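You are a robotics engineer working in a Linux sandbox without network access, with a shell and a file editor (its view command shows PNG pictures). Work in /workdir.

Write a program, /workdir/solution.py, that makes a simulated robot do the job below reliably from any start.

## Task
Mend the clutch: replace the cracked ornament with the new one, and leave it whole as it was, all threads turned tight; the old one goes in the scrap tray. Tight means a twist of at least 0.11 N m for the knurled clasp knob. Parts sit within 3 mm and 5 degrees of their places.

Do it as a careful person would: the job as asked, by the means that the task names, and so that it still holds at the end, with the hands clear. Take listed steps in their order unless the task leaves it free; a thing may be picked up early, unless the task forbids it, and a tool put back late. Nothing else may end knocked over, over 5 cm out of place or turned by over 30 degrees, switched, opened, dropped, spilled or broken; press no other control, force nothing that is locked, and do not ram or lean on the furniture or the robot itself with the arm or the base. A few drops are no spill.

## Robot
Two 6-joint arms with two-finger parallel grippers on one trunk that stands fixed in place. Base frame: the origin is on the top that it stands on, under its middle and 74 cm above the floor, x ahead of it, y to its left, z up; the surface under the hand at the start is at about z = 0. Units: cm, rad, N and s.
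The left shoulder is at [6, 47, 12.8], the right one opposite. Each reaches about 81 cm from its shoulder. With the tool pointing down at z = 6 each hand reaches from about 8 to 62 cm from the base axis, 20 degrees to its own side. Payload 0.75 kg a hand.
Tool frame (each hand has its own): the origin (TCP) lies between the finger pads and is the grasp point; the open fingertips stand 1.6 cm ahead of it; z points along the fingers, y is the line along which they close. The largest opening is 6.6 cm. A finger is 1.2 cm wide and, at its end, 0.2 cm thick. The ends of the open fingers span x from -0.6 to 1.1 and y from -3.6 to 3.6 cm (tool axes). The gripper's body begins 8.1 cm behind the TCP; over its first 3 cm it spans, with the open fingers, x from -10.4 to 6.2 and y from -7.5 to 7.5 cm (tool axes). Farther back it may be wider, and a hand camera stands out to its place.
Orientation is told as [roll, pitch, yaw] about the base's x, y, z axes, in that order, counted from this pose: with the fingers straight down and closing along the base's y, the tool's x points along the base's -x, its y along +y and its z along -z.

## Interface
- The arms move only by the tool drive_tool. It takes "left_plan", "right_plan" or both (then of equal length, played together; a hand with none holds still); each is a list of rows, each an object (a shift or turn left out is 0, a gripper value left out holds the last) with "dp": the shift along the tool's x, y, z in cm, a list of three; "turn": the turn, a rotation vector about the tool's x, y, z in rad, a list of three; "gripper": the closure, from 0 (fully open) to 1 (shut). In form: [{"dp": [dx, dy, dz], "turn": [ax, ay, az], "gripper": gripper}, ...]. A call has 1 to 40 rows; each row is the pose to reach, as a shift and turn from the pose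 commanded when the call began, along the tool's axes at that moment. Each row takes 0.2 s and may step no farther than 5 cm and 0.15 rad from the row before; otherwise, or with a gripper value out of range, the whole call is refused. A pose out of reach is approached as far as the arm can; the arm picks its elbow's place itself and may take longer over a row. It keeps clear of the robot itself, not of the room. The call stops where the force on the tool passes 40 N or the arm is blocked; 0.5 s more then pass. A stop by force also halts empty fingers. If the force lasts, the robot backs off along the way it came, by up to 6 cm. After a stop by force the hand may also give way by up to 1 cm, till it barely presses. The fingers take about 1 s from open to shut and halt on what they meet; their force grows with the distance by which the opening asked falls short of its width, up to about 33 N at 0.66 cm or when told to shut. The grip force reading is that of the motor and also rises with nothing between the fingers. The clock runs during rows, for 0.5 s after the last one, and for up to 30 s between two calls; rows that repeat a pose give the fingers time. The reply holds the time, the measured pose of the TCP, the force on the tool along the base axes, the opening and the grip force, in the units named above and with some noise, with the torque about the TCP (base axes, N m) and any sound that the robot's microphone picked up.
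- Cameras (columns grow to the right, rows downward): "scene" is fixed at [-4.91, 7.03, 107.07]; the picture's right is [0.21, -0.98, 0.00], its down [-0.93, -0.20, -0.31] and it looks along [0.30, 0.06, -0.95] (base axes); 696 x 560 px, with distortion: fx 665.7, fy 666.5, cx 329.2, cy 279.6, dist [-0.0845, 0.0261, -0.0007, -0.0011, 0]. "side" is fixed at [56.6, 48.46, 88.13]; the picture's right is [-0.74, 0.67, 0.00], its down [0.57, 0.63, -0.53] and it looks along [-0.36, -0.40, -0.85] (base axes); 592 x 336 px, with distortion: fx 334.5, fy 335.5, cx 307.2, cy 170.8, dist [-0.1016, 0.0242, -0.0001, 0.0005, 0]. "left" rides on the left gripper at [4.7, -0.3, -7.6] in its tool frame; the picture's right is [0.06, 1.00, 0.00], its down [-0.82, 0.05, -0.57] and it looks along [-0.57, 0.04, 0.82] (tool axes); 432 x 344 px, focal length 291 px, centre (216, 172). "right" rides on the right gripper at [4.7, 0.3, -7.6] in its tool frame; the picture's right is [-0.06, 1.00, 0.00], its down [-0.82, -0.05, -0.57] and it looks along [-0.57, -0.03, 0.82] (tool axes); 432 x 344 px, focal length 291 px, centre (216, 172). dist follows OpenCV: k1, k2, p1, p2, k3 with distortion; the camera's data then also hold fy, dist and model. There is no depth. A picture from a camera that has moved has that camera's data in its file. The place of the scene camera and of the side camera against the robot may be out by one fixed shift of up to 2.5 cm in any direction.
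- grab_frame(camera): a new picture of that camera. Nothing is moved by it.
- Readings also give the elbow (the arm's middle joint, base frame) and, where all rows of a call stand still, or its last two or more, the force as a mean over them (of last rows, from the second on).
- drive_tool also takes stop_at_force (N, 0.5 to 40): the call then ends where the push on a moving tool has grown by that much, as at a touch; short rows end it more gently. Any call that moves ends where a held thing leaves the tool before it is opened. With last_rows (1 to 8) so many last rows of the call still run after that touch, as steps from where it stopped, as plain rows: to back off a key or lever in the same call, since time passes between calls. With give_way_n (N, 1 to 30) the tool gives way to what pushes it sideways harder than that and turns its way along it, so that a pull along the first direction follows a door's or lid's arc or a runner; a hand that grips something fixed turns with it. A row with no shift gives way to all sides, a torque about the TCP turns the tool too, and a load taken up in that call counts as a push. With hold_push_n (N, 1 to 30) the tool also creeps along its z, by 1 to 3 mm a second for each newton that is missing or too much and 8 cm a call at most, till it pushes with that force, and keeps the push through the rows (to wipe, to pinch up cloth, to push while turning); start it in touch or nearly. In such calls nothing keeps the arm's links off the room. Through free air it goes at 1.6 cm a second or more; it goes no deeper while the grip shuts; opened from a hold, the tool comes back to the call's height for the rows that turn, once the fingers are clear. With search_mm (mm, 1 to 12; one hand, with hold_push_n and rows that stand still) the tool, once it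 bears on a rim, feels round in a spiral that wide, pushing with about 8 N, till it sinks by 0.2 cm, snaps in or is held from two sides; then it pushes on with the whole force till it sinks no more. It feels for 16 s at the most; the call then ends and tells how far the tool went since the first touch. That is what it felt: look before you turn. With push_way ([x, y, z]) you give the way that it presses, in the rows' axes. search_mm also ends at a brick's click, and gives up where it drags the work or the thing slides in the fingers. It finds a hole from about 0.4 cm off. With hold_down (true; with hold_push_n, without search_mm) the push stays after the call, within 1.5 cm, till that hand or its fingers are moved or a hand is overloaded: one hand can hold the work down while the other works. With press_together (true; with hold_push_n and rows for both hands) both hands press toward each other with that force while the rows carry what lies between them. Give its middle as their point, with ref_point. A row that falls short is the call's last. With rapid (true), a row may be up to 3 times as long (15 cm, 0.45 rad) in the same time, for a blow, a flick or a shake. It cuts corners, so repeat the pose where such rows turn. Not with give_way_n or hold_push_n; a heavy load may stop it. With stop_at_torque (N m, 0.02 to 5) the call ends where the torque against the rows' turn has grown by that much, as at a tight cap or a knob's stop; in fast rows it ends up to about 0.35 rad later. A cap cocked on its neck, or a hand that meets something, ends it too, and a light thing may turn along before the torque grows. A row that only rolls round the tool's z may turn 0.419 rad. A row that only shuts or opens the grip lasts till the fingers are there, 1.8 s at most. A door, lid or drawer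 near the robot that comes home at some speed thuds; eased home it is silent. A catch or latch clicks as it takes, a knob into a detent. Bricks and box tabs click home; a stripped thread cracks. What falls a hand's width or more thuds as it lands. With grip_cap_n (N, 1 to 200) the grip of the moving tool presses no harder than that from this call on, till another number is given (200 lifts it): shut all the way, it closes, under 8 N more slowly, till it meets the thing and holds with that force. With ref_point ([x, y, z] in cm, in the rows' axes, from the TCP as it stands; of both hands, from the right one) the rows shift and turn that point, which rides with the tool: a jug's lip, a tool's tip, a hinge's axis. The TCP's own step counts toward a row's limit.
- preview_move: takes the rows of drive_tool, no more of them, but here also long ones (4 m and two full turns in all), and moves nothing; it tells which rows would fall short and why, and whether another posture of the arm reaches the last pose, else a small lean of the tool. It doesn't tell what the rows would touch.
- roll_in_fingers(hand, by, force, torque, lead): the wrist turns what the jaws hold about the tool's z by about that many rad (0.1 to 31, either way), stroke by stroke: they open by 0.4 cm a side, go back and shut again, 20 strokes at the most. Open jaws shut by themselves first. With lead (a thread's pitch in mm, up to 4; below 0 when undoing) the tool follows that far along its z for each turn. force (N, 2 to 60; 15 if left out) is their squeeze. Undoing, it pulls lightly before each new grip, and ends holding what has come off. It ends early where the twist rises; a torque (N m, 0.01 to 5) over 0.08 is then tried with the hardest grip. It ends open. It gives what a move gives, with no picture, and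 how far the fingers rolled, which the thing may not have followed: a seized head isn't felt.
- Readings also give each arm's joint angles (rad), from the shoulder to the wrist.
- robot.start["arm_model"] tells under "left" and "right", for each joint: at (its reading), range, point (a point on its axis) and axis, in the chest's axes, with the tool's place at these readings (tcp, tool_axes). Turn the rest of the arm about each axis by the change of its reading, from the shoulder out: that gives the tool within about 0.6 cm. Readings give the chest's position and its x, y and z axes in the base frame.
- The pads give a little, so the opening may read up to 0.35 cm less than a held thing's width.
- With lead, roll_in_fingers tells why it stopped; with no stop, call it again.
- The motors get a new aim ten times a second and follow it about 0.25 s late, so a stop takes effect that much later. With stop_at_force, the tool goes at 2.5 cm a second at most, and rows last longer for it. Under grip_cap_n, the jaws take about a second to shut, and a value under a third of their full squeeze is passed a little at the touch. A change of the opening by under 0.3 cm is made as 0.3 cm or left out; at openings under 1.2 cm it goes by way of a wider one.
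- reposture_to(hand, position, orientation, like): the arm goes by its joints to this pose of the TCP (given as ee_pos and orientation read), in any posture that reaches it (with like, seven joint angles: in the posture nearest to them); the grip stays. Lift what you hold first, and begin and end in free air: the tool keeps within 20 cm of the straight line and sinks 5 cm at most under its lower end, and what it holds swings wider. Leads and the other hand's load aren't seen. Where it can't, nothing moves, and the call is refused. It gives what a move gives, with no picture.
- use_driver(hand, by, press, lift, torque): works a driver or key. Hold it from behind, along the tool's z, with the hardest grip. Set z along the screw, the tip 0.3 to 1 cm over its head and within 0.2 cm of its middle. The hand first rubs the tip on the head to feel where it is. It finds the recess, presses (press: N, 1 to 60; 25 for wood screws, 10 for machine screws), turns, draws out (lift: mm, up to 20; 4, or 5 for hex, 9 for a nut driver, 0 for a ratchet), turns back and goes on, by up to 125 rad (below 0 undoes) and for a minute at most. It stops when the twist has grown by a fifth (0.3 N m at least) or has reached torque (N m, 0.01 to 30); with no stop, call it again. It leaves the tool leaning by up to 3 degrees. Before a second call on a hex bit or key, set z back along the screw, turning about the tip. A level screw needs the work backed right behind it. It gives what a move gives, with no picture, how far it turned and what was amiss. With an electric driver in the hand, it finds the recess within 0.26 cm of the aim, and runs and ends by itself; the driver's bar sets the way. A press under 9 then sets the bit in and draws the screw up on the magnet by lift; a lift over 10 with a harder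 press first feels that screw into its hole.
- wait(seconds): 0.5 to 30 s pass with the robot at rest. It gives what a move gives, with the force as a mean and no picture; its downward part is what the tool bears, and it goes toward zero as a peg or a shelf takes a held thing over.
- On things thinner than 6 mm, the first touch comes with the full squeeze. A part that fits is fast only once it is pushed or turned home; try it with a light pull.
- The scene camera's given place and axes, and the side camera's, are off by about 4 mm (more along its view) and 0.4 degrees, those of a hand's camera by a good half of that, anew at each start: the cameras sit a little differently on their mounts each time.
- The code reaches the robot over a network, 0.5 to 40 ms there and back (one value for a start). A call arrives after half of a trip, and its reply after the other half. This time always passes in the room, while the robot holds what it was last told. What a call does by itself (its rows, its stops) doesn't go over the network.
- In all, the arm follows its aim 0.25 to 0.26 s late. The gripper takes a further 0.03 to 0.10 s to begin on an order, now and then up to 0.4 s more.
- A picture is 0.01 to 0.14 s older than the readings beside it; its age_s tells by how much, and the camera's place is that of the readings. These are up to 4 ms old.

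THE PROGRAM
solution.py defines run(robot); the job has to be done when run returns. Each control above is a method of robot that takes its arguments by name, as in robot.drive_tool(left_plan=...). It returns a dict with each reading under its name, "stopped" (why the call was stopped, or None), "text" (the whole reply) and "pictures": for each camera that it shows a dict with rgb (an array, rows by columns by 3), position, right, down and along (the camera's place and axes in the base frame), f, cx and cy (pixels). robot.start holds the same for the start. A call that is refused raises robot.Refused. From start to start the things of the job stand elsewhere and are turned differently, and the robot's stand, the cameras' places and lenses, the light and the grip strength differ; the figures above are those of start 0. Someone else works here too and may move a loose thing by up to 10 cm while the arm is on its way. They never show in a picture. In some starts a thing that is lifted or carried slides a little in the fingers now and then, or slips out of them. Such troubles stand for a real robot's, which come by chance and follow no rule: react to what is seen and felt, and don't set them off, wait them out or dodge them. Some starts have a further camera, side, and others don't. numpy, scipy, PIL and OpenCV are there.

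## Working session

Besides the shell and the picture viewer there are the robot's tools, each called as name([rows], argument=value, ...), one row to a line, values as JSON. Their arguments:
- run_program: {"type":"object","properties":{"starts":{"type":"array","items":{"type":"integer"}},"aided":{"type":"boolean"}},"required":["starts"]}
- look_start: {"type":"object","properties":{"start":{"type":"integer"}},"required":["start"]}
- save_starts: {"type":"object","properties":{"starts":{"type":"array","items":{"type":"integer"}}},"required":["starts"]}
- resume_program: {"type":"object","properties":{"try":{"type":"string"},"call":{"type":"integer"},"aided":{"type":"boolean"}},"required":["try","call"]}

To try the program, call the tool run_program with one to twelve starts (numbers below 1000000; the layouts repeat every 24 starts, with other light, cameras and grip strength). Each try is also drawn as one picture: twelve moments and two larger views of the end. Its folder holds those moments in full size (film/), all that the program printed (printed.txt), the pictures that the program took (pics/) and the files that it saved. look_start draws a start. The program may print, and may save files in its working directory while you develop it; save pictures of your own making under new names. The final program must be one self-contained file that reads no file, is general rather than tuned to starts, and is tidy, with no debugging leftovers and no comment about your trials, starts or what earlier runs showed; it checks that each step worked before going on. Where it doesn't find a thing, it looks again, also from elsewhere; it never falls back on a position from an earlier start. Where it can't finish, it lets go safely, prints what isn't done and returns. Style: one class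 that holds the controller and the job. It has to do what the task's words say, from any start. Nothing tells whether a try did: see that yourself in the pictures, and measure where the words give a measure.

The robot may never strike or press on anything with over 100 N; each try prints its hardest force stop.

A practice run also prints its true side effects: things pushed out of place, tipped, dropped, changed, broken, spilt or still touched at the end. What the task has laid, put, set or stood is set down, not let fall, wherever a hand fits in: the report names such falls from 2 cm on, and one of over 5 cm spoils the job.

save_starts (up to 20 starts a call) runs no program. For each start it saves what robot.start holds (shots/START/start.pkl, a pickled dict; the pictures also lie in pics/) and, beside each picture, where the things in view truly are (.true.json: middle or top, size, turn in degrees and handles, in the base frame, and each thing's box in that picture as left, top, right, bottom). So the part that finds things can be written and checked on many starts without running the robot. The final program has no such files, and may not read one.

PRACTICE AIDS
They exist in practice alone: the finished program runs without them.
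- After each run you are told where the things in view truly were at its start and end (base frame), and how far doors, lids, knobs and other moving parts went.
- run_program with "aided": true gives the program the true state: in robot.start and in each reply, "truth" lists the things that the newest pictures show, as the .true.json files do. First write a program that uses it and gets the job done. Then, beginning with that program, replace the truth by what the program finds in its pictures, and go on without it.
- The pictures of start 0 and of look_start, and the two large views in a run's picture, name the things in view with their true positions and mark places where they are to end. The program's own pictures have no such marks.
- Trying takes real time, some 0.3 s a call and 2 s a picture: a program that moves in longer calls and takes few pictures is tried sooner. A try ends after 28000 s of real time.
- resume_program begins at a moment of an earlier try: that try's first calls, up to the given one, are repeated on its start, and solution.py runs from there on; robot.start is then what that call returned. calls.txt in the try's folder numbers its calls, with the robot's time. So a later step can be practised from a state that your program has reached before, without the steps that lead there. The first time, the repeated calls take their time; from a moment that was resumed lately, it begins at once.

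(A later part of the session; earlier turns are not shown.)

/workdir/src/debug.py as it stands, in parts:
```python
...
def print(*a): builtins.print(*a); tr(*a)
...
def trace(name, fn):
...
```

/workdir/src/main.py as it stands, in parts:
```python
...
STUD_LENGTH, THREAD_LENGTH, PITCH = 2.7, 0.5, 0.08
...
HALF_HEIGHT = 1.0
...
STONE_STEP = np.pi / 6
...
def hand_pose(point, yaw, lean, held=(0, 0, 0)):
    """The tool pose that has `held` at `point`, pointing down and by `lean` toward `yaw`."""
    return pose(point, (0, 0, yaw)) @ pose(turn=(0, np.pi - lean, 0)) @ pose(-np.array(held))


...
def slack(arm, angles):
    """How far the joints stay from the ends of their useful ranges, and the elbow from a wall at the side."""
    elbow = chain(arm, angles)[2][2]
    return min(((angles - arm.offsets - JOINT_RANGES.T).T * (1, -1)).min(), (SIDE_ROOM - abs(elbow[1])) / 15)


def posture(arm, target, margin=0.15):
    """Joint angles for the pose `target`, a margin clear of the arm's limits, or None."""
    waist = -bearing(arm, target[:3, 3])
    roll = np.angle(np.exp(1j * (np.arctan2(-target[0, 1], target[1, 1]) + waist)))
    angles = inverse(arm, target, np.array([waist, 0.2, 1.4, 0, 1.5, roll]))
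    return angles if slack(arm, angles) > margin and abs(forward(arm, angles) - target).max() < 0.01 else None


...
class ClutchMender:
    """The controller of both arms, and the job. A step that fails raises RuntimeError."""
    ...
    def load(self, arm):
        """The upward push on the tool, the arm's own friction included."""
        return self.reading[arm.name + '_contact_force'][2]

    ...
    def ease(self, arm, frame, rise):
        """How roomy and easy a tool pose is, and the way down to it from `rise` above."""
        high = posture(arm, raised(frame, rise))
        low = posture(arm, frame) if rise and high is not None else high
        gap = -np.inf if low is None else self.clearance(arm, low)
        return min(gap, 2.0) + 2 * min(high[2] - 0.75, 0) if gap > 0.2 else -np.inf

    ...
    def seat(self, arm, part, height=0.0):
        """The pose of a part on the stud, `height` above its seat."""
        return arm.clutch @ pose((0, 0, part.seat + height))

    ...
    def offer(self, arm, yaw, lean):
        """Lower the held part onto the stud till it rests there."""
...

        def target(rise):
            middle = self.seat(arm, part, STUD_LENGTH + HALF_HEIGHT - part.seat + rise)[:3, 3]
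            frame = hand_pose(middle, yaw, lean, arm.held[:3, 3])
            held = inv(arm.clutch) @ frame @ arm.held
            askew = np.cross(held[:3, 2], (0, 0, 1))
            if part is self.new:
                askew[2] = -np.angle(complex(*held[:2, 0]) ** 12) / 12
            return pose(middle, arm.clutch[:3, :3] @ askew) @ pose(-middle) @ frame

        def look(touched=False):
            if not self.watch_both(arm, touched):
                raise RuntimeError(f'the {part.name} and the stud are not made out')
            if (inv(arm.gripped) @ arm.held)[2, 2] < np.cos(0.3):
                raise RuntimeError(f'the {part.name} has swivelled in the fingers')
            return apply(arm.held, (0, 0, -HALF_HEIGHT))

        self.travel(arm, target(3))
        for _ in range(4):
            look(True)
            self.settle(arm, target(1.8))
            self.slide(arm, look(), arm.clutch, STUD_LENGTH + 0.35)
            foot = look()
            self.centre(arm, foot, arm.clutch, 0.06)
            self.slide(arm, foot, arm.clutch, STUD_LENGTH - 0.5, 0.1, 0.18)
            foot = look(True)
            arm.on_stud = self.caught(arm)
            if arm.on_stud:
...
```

run_program(starts=[343,367,391,353,377,401,351,375,337,361,340,349])

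```text
start 343: the program ran to its end; ended at 483 s after 372 calls; force stops 0; side effects: none; picture: runs/066_start343/film.png
truly, at the start (base frame, cm): ornament middle [27.1, 11.7, 1.0], turned -75.0 degrees; knurled clasp knob middle [11.0, 10.0, 15.1], turned 90.0 degrees; cracked ornament middle [11.0, 10.0, 13.1], turned 90.0 degrees; scrap tray top [19.7, -13.3, 0.4], turned 90.0 degrees; box clutch middle [11.0, 10.0, 8.0], turned 90.0 degrees
truly, at the end (base frame, cm): ornament middle [11.1, 10.1, 13.1], turned 0.0 degrees; knurled clasp knob middle [11.0, 10.1, 15.1], turned -158.0 degrees; cracked ornament middle [19.9, -13.3, 1.4], turned 2.0 degrees; scrap tray top [19.7, -13.3, 0.4], turned 90.0 degrees; scrap tray middle [19.7, -13.3, 1.3], turned 90.0 degrees; box clutch middle [11.0, 10.1, 8.0], turned 90.0 degrees
Could not take the knob off: the knob slipped out of the fingers.
The clutch is mended.

start 367: the program ran to its end; ended at 584 s after 461 calls; force stops 0; side effects: none; picture: runs/066_start367/film.png
truly, at the start (base frame, cm): ornament middle [27.1, 11.7, 1.0], turned -75.0 degrees; knurled clasp knob middle [11.0, 10.0, 15.1], turned 90.0 degrees; cracked ornament middle [11.0, 10.0, 13.1], turned 90.0 degrees; scrap tray top [19.7, -13.3, 0.4], turned 90.0 degrees; scrap tray middle [19.7, -13.3, 1.3], turned 90.0 degrees; box clutch middle [11.0, 10.0, 8.0], turned 90.0 degrees
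truly, at the end (base frame, cm): ornament middle [10.9, 10.0, 13.1], turned -29.0 degrees; knurled clasp knob middle [11.0, 9.9, 15.1], turned -101.0 degrees; cracked ornament middle [19.6, -12.8, 1.4], turned -10.0 degrees; scrap tray top [19.2, -13.1, 0.4], turned 90.0 degrees; scrap tray middle [19.2, -13.1, 1.3], turned 90.0 degrees; box clutch middle [11.0, 9.9, 8.0], turned 89.0 degrees
Could not take the knob off: the knob slipped out of the fingers.
The clutch is mended.

start 391: the program ran to its end; ended at 479 s after 381 calls; force stops 0; side effects: none; picture: runs/066_start391/film.png
truly, at the start (base frame, cm): ornament middle [27.1, 11.7, 1.0], turned -75.0 degrees; knurled clasp knob middle [11.0, 10.0, 15.1], turned 90.0 degrees; cracked ornament middle [11.0, 10.0, 13.1], turned 90.0 degrees; scrap tray top [19.7, -13.3, 0.4], turned 90.0 degrees; box clutch middle [11.0, 10.0, 8.0], turned 90.0 degrees
truly, at the end (base frame, cm): ornament middle [11.0, 10.0, 13.1], turned -2.0 degrees; knurled clasp knob middle [11.0, 10.0, 15.1], turned -69.0 degrees; cracked ornament middle [20.0, -13.2, 1.4], turned 9.0 degrees; scrap tray top [19.7, -13.3, 0.4], turned 90.0 degrees; scrap tray middle [19.7, -13.3, 1.3], turned 90.0 degrees; box clutch middle [11.0, 10.0, 8.0], turned 89.0 degrees
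Could not screw the knob on tight: the knob slipped out of the fingers.
The clutch is mended.

start 353: the program ran to its end; ended at 473 s after 381 calls; force stops 0; side effects: none; picture: runs/066_start353/film.png
truly, at the start (base frame, cm): ornament middle [21.2, 8.9, 1.0], turned 57.0 degrees; knurled clasp knob middle [11.0, 10.0, 15.1], turned 90.0 degrees; cracked ornament middle [11.0, 10.0, 13.1], turned 90.0 degrees; scrap tray top [1.6, -13.6, 0.4], turned 89.0 degrees; box clutch middle [11.0, 10.0, 8.0], turned 90.0 degrees
truly, at the end (base frame, cm): ornament middle [11.0, 10.1, 13.1], turned -119.0 degrees; knurled clasp knob middle [11.0, 10.1, 15.1], turned -76.0 degrees; cracked ornament middle [1.8, -12.8, 1.4], turned 118.0 degrees; scrap tray top [1.6, -13.6, 0.4], turned 89.0 degrees; box clutch middle [11.0, 10.1, 8.0], turned 89.0 degrees
The clutch is mended.

start 377: the program ran to its end; ended at 483 s after 383 calls; force stops 0; side effects: none; picture: runs/066_start377/film.png
truly, at the start (base frame, cm): ornament middle [21.2, 8.9, 1.0], turned 57.0 degrees; knurled clasp knob middle [11.0, 10.0, 15.1], turned 90.0 degrees; cracked ornament middle [11.0, 10.0, 13.1], turned 90.0 degrees; scrap tray top [1.6, -13.6, 0.4], turned 89.0 degrees; box clutch middle [11.0, 10.0, 8.0], turned 90.0 degrees
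truly, at the end (base frame, cm): ornament middle [10.9, 10.0, 13.1], turned 60.0 degrees; knurled clasp knob middle [11.0, 10.0, 15.1], turned -71.0 degrees; cracked ornament middle [1.7, -13.3, 1.4], turned -97.0 degrees; scrap tray top [1.6, -13.6, 0.4], turned 89.0 degrees; box clutch middle [11.0, 10.0, 8.0], turned 89.0 degrees
Could not screw the knob on tight: the knob slipped out of the fingers.
The clutch is mended.

start 401: the program ran to its end; ended at 457 s after 378 calls; force stops 0; side effects: none; picture: runs/066_start401/film.png
truly, at the start (base frame, cm): ornament middle [21.2, 8.9, 1.0], turned 57.0 degrees; knurled clasp knob middle [11.0, 10.0, 15.1], turned 90.0 degrees; cracked ornament middle [11.0, 10.0, 13.1], turned 90.0 degrees; scrap tray top [1.6, -13.6, 0.4], turned 89.0 degrees; box clutch middle [11.0, 10.0, 8.0], turned 90.0 degrees
truly, at the end (base frame, cm): ornament middle [11.0, 10.1, 13.1], turned 59.0 degrees; knurled clasp knob middle [11.0, 10.0, 15.1], turned -75.0 degrees; cracked ornament middle [1.9, -13.0, 1.4], turned 137.0 degrees; scrap tray top [1.6, -13.6, 0.4], turned 89.0 degrees; box clutch middle [11.0, 10.0, 8.0], turned 89.0 degrees
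The clutch is mended.

start 351: the program ran to its end; ended at 446 s after 364 calls; force stops 0; side effects: none; picture: runs/066_start351/film.png
truly, at the start (base frame, cm): ornament middle [24.2, 23.3, 1.0], turned 167.0 degrees; knurled clasp knob middle [11.0, 10.0, 15.1], turned 90.0 degrees; cracked ornament middle [11.0, 10.0, 13.1], turned 90.0 degrees; scrap tray top [18.4, -19.5, 0.4], turned 57.0 degrees; scrap tray middle [18.4, -19.5, 1.3], turned 57.0 degrees; box clutch middle [11.0, 10.0, 8.0], turned 90.0 degrees
truly, at the end (base frame, cm): ornament middle [11.0, 10.1, 13.1], turned -150.0 degrees; knurled clasp knob middle [11.0, 10.1, 15.1], turned -70.0 degrees; cracked ornament middle [19.0, -18.5, 1.4], turned 90.0 degrees; scrap tray top [18.4, -19.5, 0.4], turned 57.0 degrees; scrap tray middle [18.4, -19.5, 1.3], turned 57.0 degrees; box clutch middle [11.0, 10.1, 8.0], turned 89.0 degrees
Could not take the knob off: the knob slipped out of the fingers.
The clutch is mended.

start 375: the program ran to its end; ended at 480 s after 380 calls; force stops 0; side effects: none; picture: runs/066_start375/film.png
truly, at the start (base frame, cm): ornament middle [24.2, 23.3, 1.0], turned 167.0 degrees; knurled clasp knob middle [11.0, 10.0, 15.1], turned 90.0 degrees; cracked ornament middle [11.0, 10.0, 13.1], turned 90.0 degrees; scrap tray top [18.4, -19.5, 0.4], turned 57.0 degrees; box clutch middle [11.0, 10.0, 8.0], turned 90.0 degrees; scrap tray middle [18.4, -19.5, 1.3], turned 57.0 degrees
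truly, at the end (base frame, cm): ornament middle [11.1, 10.0, 13.1], turned -151.0 degrees; knurled clasp knob middle [11.1, 10.1, 15.1], turned -90.0 degrees; cracked ornament middle [18.6, -18.5, 1.4], turned 90.0 degrees; scrap tray top [18.4, -19.5, 0.4], turned 57.0 degrees; scrap tray middle [18.4, -19.5, 1.3], turned 57.0 degrees; box clutch middle [11.1, 10.1, 8.0], turned 90.0 degrees
The clutch is mended.

start 337: the program ran to its end; ended at 451 s after 357 calls; force stops 0; side effects: none; picture: runs/066_start337/film.png
truly, at the start (base frame, cm): ornament middle [25.2, -13.5, 1.0], turned -37.0 degrees; knurled clasp knob middle [14.0, 5.0, 15.1], turned -90.0 degrees; cracked ornament middle [14.0, 5.0, 13.1], turned -90.0 degrees; scrap tray top [22.6, 26.1, 0.4], turned -96.0 degrees; leaflet middle [47.4, 16.2, 13.3], turned -76.0 degrees; scrap tray middle [22.6, 26.1, 1.3], turned -96.0 degrees; box clutch middle [14.0, 5.0, 8.0], turned -90.0 degrees; repair ticket middle [50.4, -28.0, 3.1], turned -90.0 degrees
truly, at the end (base frame, cm): ornament middle [14.0, 5.1, 13.1], turned -91.0 degrees; knurled clasp knob middle [14.0, 5.1, 15.1], turned 102.0 degrees; cracked ornament middle [22.5, 26.1, 1.4], turned -149.0 degrees; scrap tray top [22.6, 26.1, 0.4], turned -96.0 degrees; scrap tray middle [22.6, 26.1, 1.3], turned -96.0 degrees; repair ticket middle [50.4, -28.0, 3.1], turned -90.0 degrees; leaflet middle [47.4, 16.2, 13.3], turned -76.0 degrees; ribbon reel middle [60.8, 50.0, 1.3], turned -40.0 degrees; thread spool middle [62.0, 61.0, 2.8], turned -90.0 degrees
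The clutch is mended.

start 361: the program ran to its end; ended at 502 s after 405 calls; force stops 0; side effects: none; picture: runs/066_start361/film.png
truly, at the start (base frame, cm): ornament middle [25.2, -13.5, 1.0], turned -37.0 degrees; knurled clasp knob middle [14.0, 5.0, 15.1], turned -90.0 degrees; cracked ornament middle [14.0, 5.0, 13.1], turned -90.0 degrees; scrap tray top [22.6, 26.1, 0.4], turned -96.0 degrees; leaflet middle [47.4, 16.2, 13.3], turned -76.0 degrees; scrap tray middle [22.6, 26.1, 1.3], turned -96.0 degrees; box clutch middle [14.0, 5.0, 8.0], turned -90.0 degrees; repair ticket middle [50.4, -28.0, 3.1], turned -90.0 degrees; ribbon reel middle [60.8, 50.0, 1.3], turned -40.0 degrees
truly, at the end (base frame, cm): ornament middle [13.9, 5.2, 13.1], turned -84.0 degrees; knurled clasp knob middle [13.9, 5.1, 15.1], turned 123.0 degrees; cracked ornament middle [22.2, 26.0, 1.4], turned -149.0 degrees; scrap tray top [22.6, 26.1, 0.4], turned -96.0 degrees; scrap tray middle [22.6, 26.1, 1.3], turned -96.0 degrees; repair ticket middle [50.4, -28.0, 3.1], turned -90.0 degrees; leaflet middle [47.4, 16.2, 13.3], turned -76.0 degrees; ribbon reel middle [60.8, 50.0, 1.3], turned -40.0 degrees
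Could not screw the knob on tight: the knob slipped out of the fingers.
The clutch is mended.

start 340: the program ran to its end; ended at 616 s after 487 calls; force stops 0; side effects: none; picture: runs/066_start340/film.png
truly, at the start (base frame, cm): ornament middle [43.3, -4.9, 1.0], turned -160.0 degrees; knurled clasp knob middle [24.0, 5.0, 15.1], turned -90.0 degrees; cracked ornament middle [24.0, 5.0, 13.1], turned -90.0 degrees; scrap tray top [35.0, 27.1, 0.4], turned -70.0 degrees; box clutch middle [24.0, 5.0, 8.0], turned -90.0 degrees; scrap tray middle [35.0, 27.1, 1.3], turned -70.0 degrees; leaflet middle [64.4, 10.0, 13.3], turned -95.0 degrees
truly, at the end (base frame, cm): ornament middle [24.0, 5.1, 13.1], turned 19.0 degrees; knurled clasp knob middle [24.0, 5.0, 15.1], turned 93.0 degrees; cracked ornament middle [34.7, 27.2, 1.4], turned -110.0 degrees; scrap tray top [35.0, 27.1, 0.4], turned -70.0 degrees; scrap tray middle [35.0, 27.1, 1.3], turned -70.0 degrees
Could not take the knob off: the knob slipped out of the fingers.
Could not fit the new ornament: the right arm does not reach that far.
the new ornament slipped out of the fingers.
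Could not fit the new ornament: the right arm does not reach that far.
The clutch is mended.

start 349: the program ran to its end; ended at 443 s after 359 calls; force stops 0; side effects: none; picture: runs/066_start349/film.png
truly, at the start (base frame, cm): ornament middle [6.4, -16.5, 1.0], turned -71.0 degrees; knurled clasp knob middle [24.0, -10.0, 15.1], turned -90.0 degrees; cracked ornament middle [24.0, -10.0, 13.1], turned -90.0 degrees; scrap tray top [39.6, 17.4, 0.4], turned -72.0 degrees; box clutch middle [24.0, -10.0, 8.0], turned -90.0 degrees; leaflet middle [62.3, -1.1, 13.3], turned -92.0 degrees; scrap tray middle [39.6, 17.4, 1.3], turned -72.0 degrees
truly, at the end (base frame, cm): ornament middle [24.1, -10.0, 13.1], turned -150.0 degrees; knurled clasp knob middle [24.0, -10.0, 15.1], turned -71.0 degrees; cracked ornament middle [39.9, 16.6, 1.4], turned -111.0 degrees; scrap tray top [39.6, 18.0, 0.4], turned -70.0 degrees; box clutch middle [24.0, -10.0, 8.0], turned -91.0 degrees; scrap tray middle [39.6, 18.0, 1.3], turned -70.0 degrees; repair ticket middle [60.4, -43.0, 3.1], turned -90.0 degrees
The clutch is mended.
```

```bash
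cd /workdir; grep -n "plan(new\|offer(\|held T\|does not reach\|travel(right" runs/058_start196/trace.txt | sed -n '/plan(new/,$p' | head -40 | cut -c1-210
```

```text
143:      [164-163 t212] plan(new ornament,[[43.34 -5.43  1.  ],[23.95  4.55 13.17]],[left,right],[0,0.15,0.30,0.45,0.60,-0.30,-0.50]) -> {arm=right lean=0.30 yaws=[0.84,0.04]}
146:              [166-166 t219] travel(right,T[21.16 -2.56 24.99]z[0. 0.]) -> None
149:              [169-170 t225] travel(right,T[27.76  0.04 19.49]z[-6.1  9.6]) -> None
152:              [172-174 t232] travel(right,T[18.02  3.78 19.22]z[10.7  3.8]) -> None
157:            [177-179 t239] travel(right,T[39.5  -9.45 10.23]z[0. 0.]) -> None
159:            [181-183 t245] travel(right,T[43.97 -4.72  6.81]z[0. 0.]) -> None
162:        [185-184 t245] plan(new ornament,[[43.8  -4.66  1.17]],[right],[0.30]) -> {arm=right lean=0.30 yaws=[0.84]}
163:          [185-184 t245] plan(new ornament,[[43.8  -4.66  1.17]],[right],[0.30]) -> {arm=right lean=0.30 yaws=[0.84]}
165:          [185-185 t248] travel(right,T[43.74 -4.73  5.14]z[11.3 12.6]) -> None
173:        [212-211 t267] watch_held(right,..) -> True hits 16 share 0.82 held T[-0.01 -0.02  0.65]z[-16.2  -0.6] TRUE [43.1, -5.3, 2.1] tilt 1
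176:      [212-211 t267] travel(right,T[24.13  5.5  19.28]z[16.2 -1.4]) -> RAISED
177:    [212-211 t267] offer(right,0.04,0.30) -> RAISED
179:Could not fit the new ornament: the right arm does not reach that far.
182:          [213-212 t269] plan(new ornament,[[14.35  7.8   0.86]],[right],[0.32]) -> {arm=right lean=0.32 yaws=[0.52]}
184:        [213-215 t276] travel(right,T[14.16  7.72  4.98]z[15.5  8.9]) -> None
190:      [231-232 t297] travel(right,T[ 28.   -45.12  28.  ]z[0. 0.]) -> None
206:      [241-240 t310] plan(new ornament,[[14.28  7.23  1.  ],[23.97  4.64 13.09]],[left,right],[0,0.15,0.30,0.45,0.60,-0.30,-0.50]) -> {arm=left lean=0 yaws=[-3.17,0.03]}
214:        [249-248 t327] plan(new ornament,[[14.25  7.58  1.14]],[left],[0]) -> {arm=left lean=0 yaws=[-3.16]}
215:          [249-248 t327] plan(new ornament,[[14.25  7.58  1.14]],[left],[0]) -> {arm=left lean=0 yaws=[-3.16]}
222:      [255-254 t338] plan(new ornament,[[14.25  7.58  1.14],[23.97  4.64 13.09]],[left,right],[0,0.15,0.30,0.45,0.60,-0.30,-0.50]) -> {arm=left lean=0 yaws=[-3.16,0.03]}
249:      [272-271 t367] plan(new ornament,[[7.02 8.74 1.  ],[23.92  4.66 13.09]],[left,right],[0,0.15,0.30,0.45,0.60,-0.30,-0.50]) -> {arm=left lean=0 yaws=[0.56,0.03]}
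257:        [280-279 t381] plan(new ornament,[[6.96 9.18 1.04]],[left],[0]) -> {arm=left lean=0 yaws=[0.55]}
258:          [280-279 t381] plan(new ornament,[[6.96 9.18 1.04]],[left],[0]) -> {arm=left lean=0 yaws=[0.55]}
268:        [297-296 t403] watch_held(left,..) -> True hits 17 share 0.79 held T[ 0.23 -0.    0.99]z[-0.2  0.5] TRUE [6.9, 9.9, 2.9] tilt 2
272:        [301-300 t410] watch_held(left,..) -> True hits 17 share 0.75 held T[ 0.23 -0.    0.99]z[0.1 0.7] rel [ 0.07 -0.19  7.17] tilt 1.3 TRUE [ 0.1 -0.1  7.1] tilt 1 yaw 150.0 cl [23.9, 5.1, 8.0] 0
276:        [303-302 t411] watch_held(left,..) -> True hits 17 share 0.75 held T[0.24 0.   0.98]z[-0.   0.6] rel [0.15 0.11 5.41] tilt 0.3 TRUE [0.1 0.  5.3] tilt 0 yaw 150.0 cl [23.9, 5.1, 8.0] 0
280:        [309-308 t415] watch_held(left,..) -> True hits 17 share 0.79 held T[0.23 0.01 0.99]z[0.2 0.4] rel [ 0.01 -0.08  4.1 ] tilt 0.1 TRUE [ 0.1 -0.1  4.1] tilt 0 yaw 150.0 cl [23.9, 5.1, 8.0] 0
285:        [317-316 t421] watch_held(left,..) -> True hits 17 share 0.79 held T[0.24 0.   0.98]z[0.1 0.5] rel [-0.01  0.05  3.17] tilt 0.3 TRUE [0.  0.  3.1] tilt 1 yaw 150.0 cl [23.9, 5.1, 8.0] 0
289:    [297-316 t421] offer(left,0.03,0) -> None
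317:        [350-349 t456] watch_held(left,..) -> True hits 49 share 0.98 held T[0.14 0.02 0.97]z[-0.2  0.1] TRUE [-8.2, 19.6, 3.1] tilt 2
321:          [354-353 t463] watch_held(left,..) -> True hits 39 share 0.80 held T[0.13 0.01 1.28]z[-0.   0.2] rel [ 0.38 -0.08  6.87] tilt 0.8 TRUE [ 0.4 -0.1  6.7] tilt 7 yaw 73.0 cl [23.9, 5.1, 8.0] 0
325:          [361-360 t468] watch_held(left,..) -> True hits 45 share 0.92 held T[0.16 0.01 1.25]z[-0.   0.2] rel [-0.05 -0.02  5.61] tilt 0.2 TRUE [0.1 0.  5.5] tilt 7 yaw 73.0 cl [23.9, 5.1, 8.0] 0
329:          [372-371 t475] watch_held(left,..) -> True hits 40 share 0.83 held T[0.1  0.   1.34]z[-0.2  0.1] rel [0.02 0.01 3.91] tilt 0.6 TRUE [ 0.  -0.1  3.8] tilt 7 yaw 73.0 cl [23.9, 5.1, 8.0] 0
334:          [382-381 t482] watch_held(left,..) -> True hits 38 share 0.79 held T[ 0.17 -0.    1.24]z[-0.   0.2] rel [-0.04  0.    3.72] tilt 1.4 TRUE [0.  0.  3.5] tilt 6 yaw 73.0 cl [23.9, 5.1, 8.0] 0
338:      [350-381 t482] offer(left,0.03,0) -> None
341:        [390-389 t494] watch_held(left,..) -> True hits 40 share 0.80 held T[0.19 0.05 1.35]z[-0.2  0.1] rel [0.03 0.   4.01] tilt 0.3 TRUE [0.  0.1 3.4] tilt 1 yaw -107.0 cl [24.0, 5.0, 8.5] 1
```

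```bash
cd /workdir; cat > /tmp/ed.py <<'EOF'
s = open('/workdir/src/main.py').read()
def rep(a, b):
    global s
    assert s.count(a) == 1, (s.count(a), a)
    s = s.replace(a, b)
rep('''        def target(rise):
            middle = self.seat(arm, part, STUD_LENGTH + HALF_HEIGHT - part.seat + rise)[:3, 3]
            frame = hand_pose(middle, yaw, lean, arm.held[:3, 3])
''', '''        def target(rise, turn=0.0):
            middle = self.seat(arm, part, STUD_LENGTH + HALF_HEIGHT - part.seat + rise)[:3, 3]
            frame = hand_pose(middle, yaw + turn, lean, arm.held[:3, 3])
''')
rep('''        self.travel(arm, target(3))
        for _ in range(4):
''', '''        turns = (0, -STONE_STEP, STONE_STEP)  # the stones line up in each of these ways
        yaw += next((turn for turn in turns if self.ease(arm, target(0, turn), 3) > -np.inf), 0)
        self.travel(arm, target(3))
        for _ in range(4):
''')
open('/workdir/src/main.py', 'w').write(s)
EOF
python3 /tmp/ed.py; awk 'length > 120' src/main.py; cat > dev/y4.py <<'EOF'
"""which turn would offer() take in earlier tries"""
import sys,pickle,glob,re,warnings,os; warnings.simplefilter('ignore')
sys.path.insert(0,'/workdir/src')
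from main import *
class Done(Exception): pass
for d in sorted(glob.glob('/workdir/runs/05[678]_*')+glob.glob('/workdir/runs/06[15]_*')):
    if not os.path.exists(d+'/snaps.pkl'): continue
    S=pickle.load(open(d+'/snaps.pkl','rb')); old=pickle.load(open(d+'/job.pkl','rb')); out=[]
    for m in re.finditer(r'\[(\d+)-\d+ t\d+\] offer\((\w+),([-\d.]+),([-\d.]+)\) -> (\w+)',open(d+'/trace.txt').read()):
        n=int(m[1])-1
        if n not in S: out.append('nosnap'); continue
        job=ClutchMender.__new__(ClutchMender); vars(job).update(old); vars(job).update(pickle.loads(S[n]))
        for p in (job.old,job.new): vars(p).setdefault('headroom',5.2)
        arm=next(a for a in job.arms if a.name==m[2])
        if not arm.part: out.append('nopart'); continue
        def travel(a,t): raise Done(t)
        job.travel=travel
        try: job.offer(arm,float(m[3]),float(m[4]))
        except Done as e:
            t=e.args[0]; yaw=np.arctan2(-t[0,1],t[1,1]); q=posture(arm,t,0)
            out.append(f'{arm.part.name[:3]} {m[2][0]} lean {m[4]} dyaw {np.degrees(np.angle(np.exp(1j*(yaw-float(m[3]))))):.0f} slack {"-" if q is None else round(slack(arm,q),2)} {m[5]}')
    print(d[-12:],int(d.split('start')[1])%24,out)
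EOF
python3 dev/y4.py | cut -c1-220
```

```text
056_start191 23 []
057_start179 11 ['new r lean 0.45 dyaw 10 slack 0.18 None', 'kno l lean 0 dyaw -0 slack 0.69 None']
057_start180 12 ['new r lean 0 dyaw 12 slack 0.23 None', 'kno l lean 0 dyaw -0 slack 0.27 None']
057_start183 15 ['new l lean 0 dyaw -12 slack 0.73 None', 'kno l lean 0 dyaw -0 slack 0.72 RAISED', 'kno l lean 0 dyaw 0 slack 0.74 None']
057_start185 17 ['new l lean 0 dyaw -5 slack 0.67 None', 'kno l lean 0 dyaw 0 slack 0.69 None']
057_start191 23 ['new r lean 0.15 dyaw -12 slack 0.28 None', 'kno l lean 0 dyaw 0 slack 0.18 None']
057_start192 0 ['new l lean 0.30 dyaw 13 slack 0.77 None', 'kno l lean 0 dyaw 0 slack 0.7 None']
057_start193 1 ['new r lean 0 dyaw -18 slack 0.15 None', 'kno l lean 0 dyaw -0 slack 0.68 None']
057_start196 4 ['new r lean 0.30 dyaw 25 slack 0.37 None', 'kno l lean 0 dyaw 0 slack 0.58 None']
058_start123 3 ['new l lean 0 dyaw -4 slack 0.51 None', 'kno l lean 0 dyaw 0 slack 0.55 None']
058_start155 11 ['new l lean 0.60 dyaw -7 slack 0.61 RAISED', 'new l lean 0 dyaw -14 slack 0.68 None', 'kno l lean 0 dyaw -0 slack 0.69 None']
058_start170 2 ['new r lean 0 dyaw -8 slack 0.22 None', 'kno l lean 0 dyaw 0 slack 0.25 None']
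058_start174 6 ['new r lean 0 dyaw 0 slack 0.41 None', 'kno r lean 0 dyaw -0 slack 0.43 RAISED', 'kno r lean 0 dyaw -0 slack 0.43 None']
058_start180 12 ['new r lean 0 dyaw 4 slack 0.23 None', 'kno l lean 0 dyaw -0 slack 0.25 None']
058_start192 0 ['new l lean 0.30 dyaw -0 slack 0.84 None', 'kno l lean 0 dyaw -0 slack 0.74 None']
058_start196 4 ['new r lean 0.30 dyaw 25 slack 0.37 RAISED', 'new l lean 0 dyaw -8 slack 0.58 None', 'kno l lean 0 dyaw -0 slack 0.57 None']
058_start202 10 ['new l lean 0.15 dyaw 8 slack 0.72 None', 'kno l lean 0 dyaw -0 slack 0.6 None']
058_start203 11 ['new l lean 0.60 dyaw -7 slack 0.61 None', 'kno l lean 0 dyaw -0 slack 0.68 None']
058_start204 12 ['new r lean 0 dyaw 5 slack 0.23 None', 'kno r lean 0 dyaw 0 slack 0.26 None']
058_start205 13 ['new r lean 0 dyaw -15 slack 0.69 None', 'kno r lean 0 dyaw -0 slack 0.7 None']
/058_start90 18 ['new r lean 0 dyaw 7 slack 0.36 None', 'kno l lean 0 dyaw 0 slack 0.46 None']
061_start206 14 ['new r lean 0 dyaw -3 slack 0.17 None', 'kno l lean 0 dyaw -0 slack 0.23 None']
061_start221 5 ['new r lean 0.30 dyaw -4 slack 0.2 None', 'kno l lean 0 dyaw -0 slack 0.6 None']
061_start226 10 ['new l lean 0.15 dyaw 12 slack 0.7 None', 'kno l lean 0 dyaw 0 slack 0.61 None']
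061_start228 12 ['new r lean 0 dyaw 6 slack 0.29 None', 'kno r lean 0 dyaw 0 slack 0.26 None']
065_start301 13 ['new r lean 0 dyaw 13 slack 0.69 None', 'kno r lean 0 dyaw -0 slack 0.7 None']
065_start305 17 ['new l lean 0 dyaw -15 slack 0.67 None']
065_start307 19 ['new r lean 0 dyaw -14 slack 0.16 None', 'kno r lean 0 dyaw -0 slack 0.25 None']
065_start319 7 ['new l lean 0 dyaw 12 slack 0.7 None', 'kno l lean 0 dyaw 0 slack 0.71 None']
```

```bash
cd /workdir; cp src/main.py solution.py; cp src/main.py src/main_v23.py; python3 -m py_compile solution.py && echo ok
```

```text
ok
```

run_program(starts=[412,436,460,413,419,443,428,409,422,427,408,431])

```text
start 412: the program ran to its end; ended at 488 s after 394 calls; force stops 0; side effects: none; picture: runs/067_start412/film.png
truly, at the start (base frame, cm): ornament middle [43.3, -4.9, 1.0], turned -160.0 degrees; knurled clasp knob middle [24.0, 5.0, 15.1], turned -90.0 degrees; cracked ornament middle [24.0, 5.0, 13.1], turned -90.0 degrees; scrap tray top [34.9, 27.1, 0.4], turned -70.0 degrees; scrap tray middle [34.9, 27.1, 1.3], turned -70.0 degrees; box clutch middle [24.0, 5.0, 8.0], turned -90.0 degrees; leaflet middle [64.4, 10.1, 13.3], turned -95.0 degrees
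truly, at the end (base frame, cm): ornament middle [23.9, 5.2, 13.1], turned -178.0 degrees; knurled clasp knob middle [23.9, 5.1, 15.1], turned 69.0 degrees; cracked ornament middle [34.5, 26.6, 1.4], turned -119.0 degrees; scrap tray top [34.9, 27.1, 0.4], turned -70.0 degrees; scrap tray middle [34.9, 27.1, 1.3], turned -70.0 degrees
The clutch is mended.

start 436: the program ran to its end; ended at 543 s after 422 calls; force stops 0; side effects: none; picture: runs/067_start436/film.png
truly, at the start (base frame, cm): ornament middle [43.3, -4.9, 1.0], turned -160.0 degrees; knurled clasp knob middle [24.0, 5.0, 15.1], turned -90.0 degrees; cracked ornament middle [24.0, 5.0, 13.1], turned -90.0 degrees; scrap tray top [34.9, 27.1, 0.4], turned -70.0 degrees; box clutch middle [24.0, 5.0, 8.0], turned -90.0 degrees; scrap tray middle [34.9, 27.1, 1.3], turned -70.0 degrees; leaflet middle [64.4, 10.1, 13.3], turned -95.0 degrees
truly, at the end (base frame, cm): ornament middle [24.0, 5.0, 13.1], turned 179.0 degrees; knurled clasp knob middle [24.0, 5.0, 15.1], turned 96.0 degrees; cracked ornament middle [35.2, 26.8, 1.4], turned -132.0 degrees; scrap tray top [34.9, 27.1, 0.4], turned -70.0 degrees; scrap tray middle [34.9, 27.1, 1.3], turned -70.0 degrees
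Could not screw the knob on tight: the knob slipped out of the fingers.
The clutch is mended.

start 460: the program ran to its end; ended at 502 s after 396 calls; force stops 0; side effects: none; picture: runs/067_start460/film.png
truly, at the start (base frame, cm): ornament middle [43.3, -4.9, 1.0], turned -160.0 degrees; knurled clasp knob middle [24.0, 5.0, 15.1], turned -90.0 degrees; cracked ornament middle [24.0, 5.0, 13.1], turned -90.0 degrees; scrap tray top [34.9, 27.1, 0.4], turned -70.0 degrees; scrap tray middle [34.9, 27.1, 1.3], turned -70.0 degrees; box clutch middle [24.0, 5.0, 8.0], turned -90.0 degrees; leaflet middle [64.4, 10.1, 13.3], turned -95.0 degrees
truly, at the end (base frame, cm): ornament middle [24.1, 5.0, 13.1], turned 180.0 degrees; knurled clasp knob middle [24.0, 4.9, 15.1], turned 30.0 degrees; cracked ornament middle [34.9, 26.8, 1.4], turned -110.0 degrees; scrap tray top [34.9, 27.1, 0.4], turned -70.0 degrees; scrap tray middle [34.9, 27.1, 1.3], turned -70.0 degrees
Could not take the knob off: the knob slipped out of the fingers.
The clutch is mended.

start 413: the program ran to its end; ended at 469 s after 389 calls; force stops 0; side effects: none; picture: runs/067_start413/film.png
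truly, at the start (base frame, cm): ornament middle [27.6, -13.5, 1.0], turned -17.0 degrees; knurled clasp knob middle [24.0, 5.0, 15.1], turned -90.0 degrees; cracked ornament middle [24.0, 5.0, 13.1], turned -90.0 degrees; scrap tray top [23.8, 33.3, 0.4], turned -110.0 degrees; box clutch middle [24.0, 5.0, 8.0], turned -90.0 degrees; scrap tray middle [23.8, 33.3, 1.3], turned -110.0 degrees; leaflet middle [63.5, 8.8, 13.3], turned -97.0 degrees
truly, at the end (base frame, cm): ornament middle [24.0, 5.1, 13.1], turned -63.0 degrees; knurled clasp knob middle [24.0, 5.1, 15.1], turned 104.0 degrees; cracked ornament middle [24.1, 32.8, 1.4], turned -130.0 degrees; scrap tray top [23.8, 33.3, 0.4], turned -110.0 degrees; scrap tray middle [23.8, 33.3, 1.3], turned -110.0 degrees
The clutch is mended.

start 419: the program ran to its end; ended at 460 s after 385 calls; force stops 0; side effects: none; picture: runs/067_start419/film.png
truly, at the start (base frame, cm): ornament middle [30.8, -15.4, 1.0], turned -24.0 degrees; knurled clasp knob middle [29.0, 10.0, 15.1], turned -90.0 degrees; cracked ornament middle [29.0, 10.0, 13.1], turned -90.0 degrees; scrap tray top [24.2, 35.5, 0.4], turned -68.0 degrees; scrap tray middle [24.2, 35.5, 1.3], turned -68.0 degrees; box clutch middle [29.0, 10.0, 8.0], turned -90.0 degrees; leaflet middle [61.0, 12.1, 13.3], turned -92.0 degrees
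truly, at the end (base frame, cm): ornament middle [29.0, 10.0, 13.1], turned 37.0 degrees; knurled clasp knob middle [29.0, 10.1, 15.1], turned 68.0 degrees; cracked ornament middle [24.3, 34.5, 1.4], turned -90.0 degrees; scrap tray top [24.2, 35.5, 0.4], turned -68.0 degrees; scrap tray middle [24.2, 35.5, 1.3], turned -68.0 degrees; box clutch middle [29.0, 10.1, 8.0], turned -91.0 degrees
The clutch is mended.

start 443: the program ran to its end; ended at 567 s after 447 calls; force stops 0; side effects: none; picture: runs/067_start443/film.png
truly, at the start (base frame, cm): ornament middle [30.8, -15.4, 1.0], turned -24.0 degrees; knurled clasp knob middle [29.0, 10.0, 15.1], turned -90.0 degrees; cracked ornament middle [29.0, 10.0, 13.1], turned -90.0 degrees; scrap tray top [24.2, 35.5, 0.4], turned -68.0 degrees; box clutch middle [29.0, 10.0, 8.0], turned -90.0 degrees; scrap tray middle [24.2, 35.5, 1.3], turned -68.0 degrees; leaflet middle [61.0, 12.1, 13.3], turned -92.0 degrees
truly, at the end (base frame, cm): ornament middle [29.0, 10.0, 13.1], turned 59.0 degrees; knurled clasp knob middle [29.0, 9.9, 15.1], turned 56.0 degrees; cracked ornament middle [23.8, 34.9, 1.4], turned -101.0 degrees; scrap tray top [24.2, 35.5, 0.4], turned -68.0 degrees; scrap tray middle [24.2, 35.5, 1.3], turned -68.0 degrees; box clutch middle [29.0, 9.9, 8.0], turned -91.0 degrees
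Could not fit the new ornament: the new ornament and the stud are not made out.
The clutch is mended.

start 428: the program ran to its end; ended at 453 s after 363 calls; force stops 0; side effects: none; picture: runs/067_start428/film.png
truly, at the start (base frame, cm): ornament middle [27.2, -21.2, 1.0], turned -13.0 degrees; knurled clasp knob middle [24.0, 5.0, 15.1], turned -90.0 degrees; cracked ornament middle [24.0, 5.0, 13.1], turned -90.0 degrees; scrap tray top [40.6, 32.2, 0.4], turned -59.0 degrees; box clutch middle [24.0, 5.0, 8.0], turned -90.0 degrees; scrap tray middle [40.6, 32.2, 1.3], turned -59.0 degrees; leaflet middle [64.1, 8.9, 13.3], turned -95.0 degrees
truly, at the end (base frame, cm): ornament middle [23.9, 5.0, 13.1], turned -58.0 degrees; knurled clasp knob middle [24.0, 5.0, 15.1], turned 56.0 degrees; cracked ornament middle [41.2, 31.8, 1.4], turned -109.0 degrees; scrap tray top [40.6, 32.2, 0.4], turned -59.0 degrees; scrap tray middle [40.6, 32.2, 1.3], turned -59.0 degrees; repair ticket middle [60.4, -28.0, 3.1], turned -90.0 degrees
The clutch is mended.

start 409: the program ran to its end; ended at 459 s after 380 calls; force stops 0; side effects: none; picture: runs/067_start409/film.png
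truly, at the start (base frame, cm): ornament middle [25.2, -13.5, 1.0], turned -37.0 degrees; knurled clasp knob middle [14.0, 5.0, 15.1], turned -90.0 degrees; cracked ornament middle [14.0, 5.0, 13.1], turned -90.0 degrees; scrap tray top [22.6, 26.1, 0.4], turned -96.0 degrees; leaflet middle [47.4, 16.1, 13.3], turned -76.0 degrees; box clutch middle [14.0, 5.0, 8.0], turned -90.0 degrees; scrap tray middle [22.6, 26.1, 1.3], turned -96.0 degrees; repair ticket middle [50.4, -28.0, 3.1], turned -90.0 degrees
truly, at the end (base frame, cm): ornament middle [14.0, 5.1, 13.1], turned -122.0 degrees; knurled clasp knob middle [14.0, 5.0, 15.1], turned 100.0 degrees; cracked ornament middle [22.5, 26.0, 1.4], turned -150.0 degrees; scrap tray top [22.6, 26.1, 0.4], turned -96.0 degrees; scrap tray middle [22.6, 26.1, 1.3], turned -96.0 degrees; repair ticket middle [50.4, -28.0, 3.1], turned -90.0 degrees; leaflet middle [47.4, 16.1, 13.3], turned -76.0 degrees; ribbon reel middle [60.8, 50.0, 1.3], turned -40.0 degrees
The clutch is mended.

start 422: the program ran to its end; ended at 534 s after 419 calls; force stops 0; side effects: none; picture: runs/067_start422/film.png
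truly, at the start (base frame, cm): ornament middle [17.5, -3.0, 1.0], turned -149.0 degrees; knurled clasp knob middle [29.0, 0.0, 15.1], turned -90.0 degrees; cracked ornament middle [29.0, 0.0, 13.1], turned -90.0 degrees; scrap tray top [22.8, 34.3, 0.4], turned -97.0 degrees; box clutch middle [29.0, 0.0, 8.0], turned -90.0 degrees; scrap tray middle [22.8, 34.3, 1.3], turned -97.0 degrees; leaflet middle [64.4, 3.3, 13.3], turned -83.0 degrees
truly, at the end (base frame, cm): ornament middle [29.0, -0.1, 13.1], turned 118.0 degrees; knurled clasp knob middle [29.0, -0.1, 15.1], turned 173.0 degrees; cracked ornament middle [23.3, 34.2, 1.4], turned -136.0 degrees; scrap tray top [22.8, 34.3, 0.4], turned -97.0 degrees; scrap tray middle [22.8, 34.3, 1.3], turned -97.0 degrees
The clutch is mended.

start 427: the program ran to its end; ended at 493 s after 419 calls; force stops 0; side effects: none; picture: runs/067_start427/film.png
truly, at the start (base frame, cm): ornament middle [18.3, -28.3, 1.0], turned -76.0 degrees; knurled clasp knob middle [29.0, 0.0, 15.1], turned -90.0 degrees; cracked ornament middle [29.0, 0.0, 13.1], turned -90.0 degrees; scrap tray top [36.8, 31.1, 0.4], turned -102.0 degrees; box clutch middle [29.0, 0.0, 8.0], turned -90.0 degrees; scrap tray middle [36.8, 31.1, 1.3], turned -102.0 degrees; leaflet middle [58.2, 6.6, 13.3], turned -81.0 degrees
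truly, at the end (base frame, cm): ornament middle [28.9, 0.0, 13.1], turned -149.0 degrees; knurled clasp knob middle [28.9, 0.0, 15.1], turned -96.0 degrees; cracked ornament middle [37.8, 30.3, 1.4], turned -122.0 degrees; scrap tray top [36.8, 31.1, 0.4], turned -102.0 degrees; scrap tray middle [36.8, 31.1, 1.3], turned -102.0 degrees
The clutch is mended.

start 408: the program ran to its end; ended at 463 s after 399 calls; force stops 0; side effects: none; picture: runs/067_start408/film.png
truly, at the start (base frame, cm): ornament middle [36.8, -8.2, 1.0], turned -28.0 degrees; knurled clasp knob middle [19.0, 10.0, 15.1], turned -90.0 degrees; cracked ornament middle [19.0, 10.0, 13.1], turned -90.0 degrees; scrap tray top [30.2, 29.9, 0.4], turned -72.0 degrees; scrap tray middle [30.2, 29.9, 1.3], turned -72.0 degrees; box clutch middle [19.0, 10.0, 8.0], turned -90.0 degrees
truly, at the end (base frame, cm): ornament middle [19.0, 10.0, 13.1], turned 29.0 degrees; knurled clasp knob middle [19.0, 10.0, 15.1], turned 61.0 degrees; cracked ornament middle [30.0, 29.9, 1.4], turned -106.0 degrees; scrap tray top [30.2, 29.9, 0.4], turned -72.0 degrees; scrap tray middle [30.2, 29.9, 1.3], turned -72.0 degrees; box clutch middle [19.0, 10.0, 8.0], turned -91.0 degrees; repair ticket middle [55.4, -23.0, 3.1], turned -90.0 degrees
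The clutch is mended.

start 431: the program ran to its end; ended at 458 s after 378 calls; force stops 0; side effects: none; picture: runs/067_start431/film.png
truly, at the start (base frame, cm): ornament middle [40.5, -1.1, 1.0], turned -132.0 degrees; knurled clasp knob middle [29.0, 0.0, 15.1], turned -90.0 degrees; cracked ornament middle [29.0, 0.0, 13.1], turned -90.0 degrees; scrap tray top [31.4, 30.8, 0.4], turned -72.0 degrees; scrap tray middle [31.4, 30.8, 1.3], turned -72.0 degrees; box clutch middle [29.0, 0.0, 8.0], turned -90.0 degrees; leaflet middle [65.1, 11.3, 13.3], turned -100.0 degrees
truly, at the end (base frame, cm): ornament middle [29.0, 0.0, 13.1], turned -61.0 degrees; knurled clasp knob middle [29.0, 0.0, 15.1], turned 78.0 degrees; cracked ornament middle [31.0, 30.5, 1.4], turned -112.0 degrees; scrap tray top [31.4, 30.8, 0.4], turned -72.0 degrees; scrap tray middle [31.4, 30.8, 1.3], turned -72.0 degrees
The clutch is mended.
```

```bash
cd /workdir; for f in src/e{3,4,5,7,8,9,10}.py; do echo "== $f"; head -c 900 $f; done; cat dev/k7.py | head -30
```

```text
== src/e3.py

RESUME = ('019_start2', 75)
def experiment(job):
    arm = job.arms[1]; knob = job.knob
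    job.find(knob)
    job.fetch(knob, apply(job.clutch, (0, 0, knob.seat)), [arm], [0])
== src/e4.py

RESUME = ('019_start2', 75)
FAKE = [True]
_spot = ClutchMender.spot
def fake_spot(self, arm, part):
    ok = _spot(self, arm, part)
    if ok and FAKE[0]:
        part.rest = part.rest @ pose(turn=(np.pi, 0, 0))
        if part.rest[2, 2] > 0.9: raise StopIteration
    return ok
ClutchMender.spot = fake_spot
def experiment(job):
    arm = job.arms[1]
    for part in (job.knob, job.new):
        job.find(part)
        FAKE[0] = True
        try:
            for _ in range(4): job.pick_up(arm, part, 0)
        except StopIteration: pass
        except RuntimeError as e: print('ERR', e); job.let_go()
        FAKE[0] = False
        print('--- now real')
        try:
            job.find(part)
            job.fetch(part, apply(job.clutch, (0, 0, part.seat)), [arm], [0] if part is job.knob else LEANS)
            job.set_aside(arm)
        except RuntimeError as e: print('ERR', e); job.let_g== src/e5.py

RESUME = ('025_start31', 81)
def experiment(job):
    arm = job.arms[0]; knob = job.knob
    for trial in range(3):
        job.reach_stud(arm, knob, 0, THREAD_LENGTH)
        job.regrip(arm, arm.command[5])
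        came = job.lift_off(arm)
        print('plain pull', came)
        if not came:
            job.stroke(arm, arm.command[5] - 1.5, 0.2)
            job.stroke(arm, arm.command[5] + 2.5, 0.2, stop_at_torque=0.1)
            came = job.lift_off(arm)
            print('in and out', came)
        if came:
            job.offer(arm, 0.0 if abs(job.tool(arm)[0, 0] + 1) < 1 else np.pi, 0)
        job.open_to(arm, FULL_OPENING); job.shift(arm, 4)
== src/e7.py


# practice only: leave each carried part on top of the clutch once, as if it had fallen there
import random
def experiment(job):
    rng = random.Random(int(abs(job.robot.start['pictures']['scene']['position'][0]) * 1000)); done = set()
    def leave(arm, lean):
        part = arm.part
        if part.name in done: return
        done.add(part.name)
        x, y = rng.uniform(4.3, 6.8), rng.uniform(-0.5, 0.5)
        point = min((apply(arm.clutch, (side * x, y, TOP + 1)) for side in (-1, 1)), key=lambda p: norm(p - arm.points[0]))
        hover(job, arm, point, lean); job.put_down(arm, point)
        print('   LEFT', part.name, (part.place - arm.clutch[:3, 3]).round(1))
        part.place, part.fell = part.place * (1, 1, 0), True
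        raise RuntimeError('left on top')
    hover, offer = ClutchMender.hover, ClutchMender.offer
    def h(self, arm, point, lean): leave(arm, lean); retur== src/e8.py

RESUME = ('RUNNAME',)
def experiment(job):
    job.leeway = 0.0; job.turner = job.nearest(job.clutch[:3, 3])
    job.table.from_paper = job.table.from_paper - depth(job.table, np.uint8(job.table.from_paper == 0))
    names = ['survey', 'take_knob_off', 'scrap_old_ornament', 'fit_new_ornament', 'put_knob_on']
    step = getattr(ClutchMender, names[FIRST])
    for name in names[:FIRST]:
        if name != 'take_knob_off': setattr(ClutchMender, name, lambda self, again: None)
    if FIRST > 1:
        off = ClutchMender.take_knob_off; count = [0]
        def skip(self, again):
            count[0] += 1
            if count[0] > 1: off(self, again)
        ClutchMender.take_knob_off = skip
    setattr(ClutchMender, names[FIRST], lambda self, again: step(self, True))
    getattr(job, ('knob', 'knob', 'old', 'new', 'knob')[FIRST]).fell = True
    job.mend()
== src/e9.py

RESUME = ('046_start149',)
def experiment(job):
    job.leeway = 0.0; job.turner = job.nearest(job.clutch[:3, 3])
    names = ['survey', 'take_knob_off', 'scrap_old_ornament', 'fit_new_ornament', 'put_knob_on']
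    step = getattr(ClutchMender, names[3])
    for name in names[:3]:
        if name != 'take_knob_off': setattr(ClutchMender, name, lambda self, again: None)
    if 3 > 1:
        off = ClutchMender.take_knob_off; count = [0]
        def skip(self, again):
            count[0] += 1
            if count[0] > 1: off(self, again)
        ClutchMender.take_knob_off = skip
    setattr(ClutchMender, names[3], lambda self, again: step(self, True))
    job.reading = job.robot.wait(seconds=0.5)
    job.mend()
== src/e10.py

RESUME = ('046_start149',)
def experiment(job):
    job.reading = job.robot.wait(seconds=0.5)
    def show(tag): print(tag, job.angles(arm), job.reading[arm.name + '_ee_pos'], job.reading['stopped'], job.reading['time'])
    def attempt(tag, f):
        try: f()
        except RuntimeError as e: print(e)
        show(tag)
    for k in range(4):
        arm = job.arms[k % 2]
        if k:
            w = -bearing(arm, np.array([25.0, 0, 0]))
            attempt('out', lambda: job.move(arm, posture(arm, hand_pose((25, 0, 22), -w, 0.3))))
            for j in range(3):
                if job.angles(arm)[2] > 0.2:
                    attempt('pre', lambda: job.move(arm, np.array([w, 0.85, 0.5, 0, 1.3, 0])))
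                    attempt('flip', lambda: job.play(arm, [*np.linspace(arm.command, [w, 0.95, 0.25, 0, 1.4, 0], 6), *np.linspace([w, 0.95, 0.2, 0, 1.4, 0], [w, 0.6, 0.2, 0, 1.4, 0], 8)]import glob,re,sys,numpy as np
for d in sorted(sum([glob.glob(f'/workdir/runs/{p}') for p in sys.argv[1:]],[])):
    L=open(d+'/trace.txt').read().split('\n')
    out=[];cur=[];y0=None
    for l in L:
        m=re.search(r'stroke\(\w+,([-\d.]+)(,0.\d+)?\) -> (\w+).*yaw ([-\d.]+) cl.* tw ([-\d.]+) open ([\d.]+)',l)
        if m:
            y=float(m[4])
            if m[3]=='False' and y0 is None: y0=y
            if m[2] is None and y0 is not None: cur.append(f'{(y0-y+180)%360-180:.0f}:{m[5][1:] if m[5][0]=="0" else m[5]}/{m[6][2:]}')
        m=re.search(r'tighten\(\w+\) -> ([\d.]+)',l)
        if m: out.append(' '.join(cur)+' => '+m[1]); cur=[]
    print(d[-8:],'\n         '.join(out))
```

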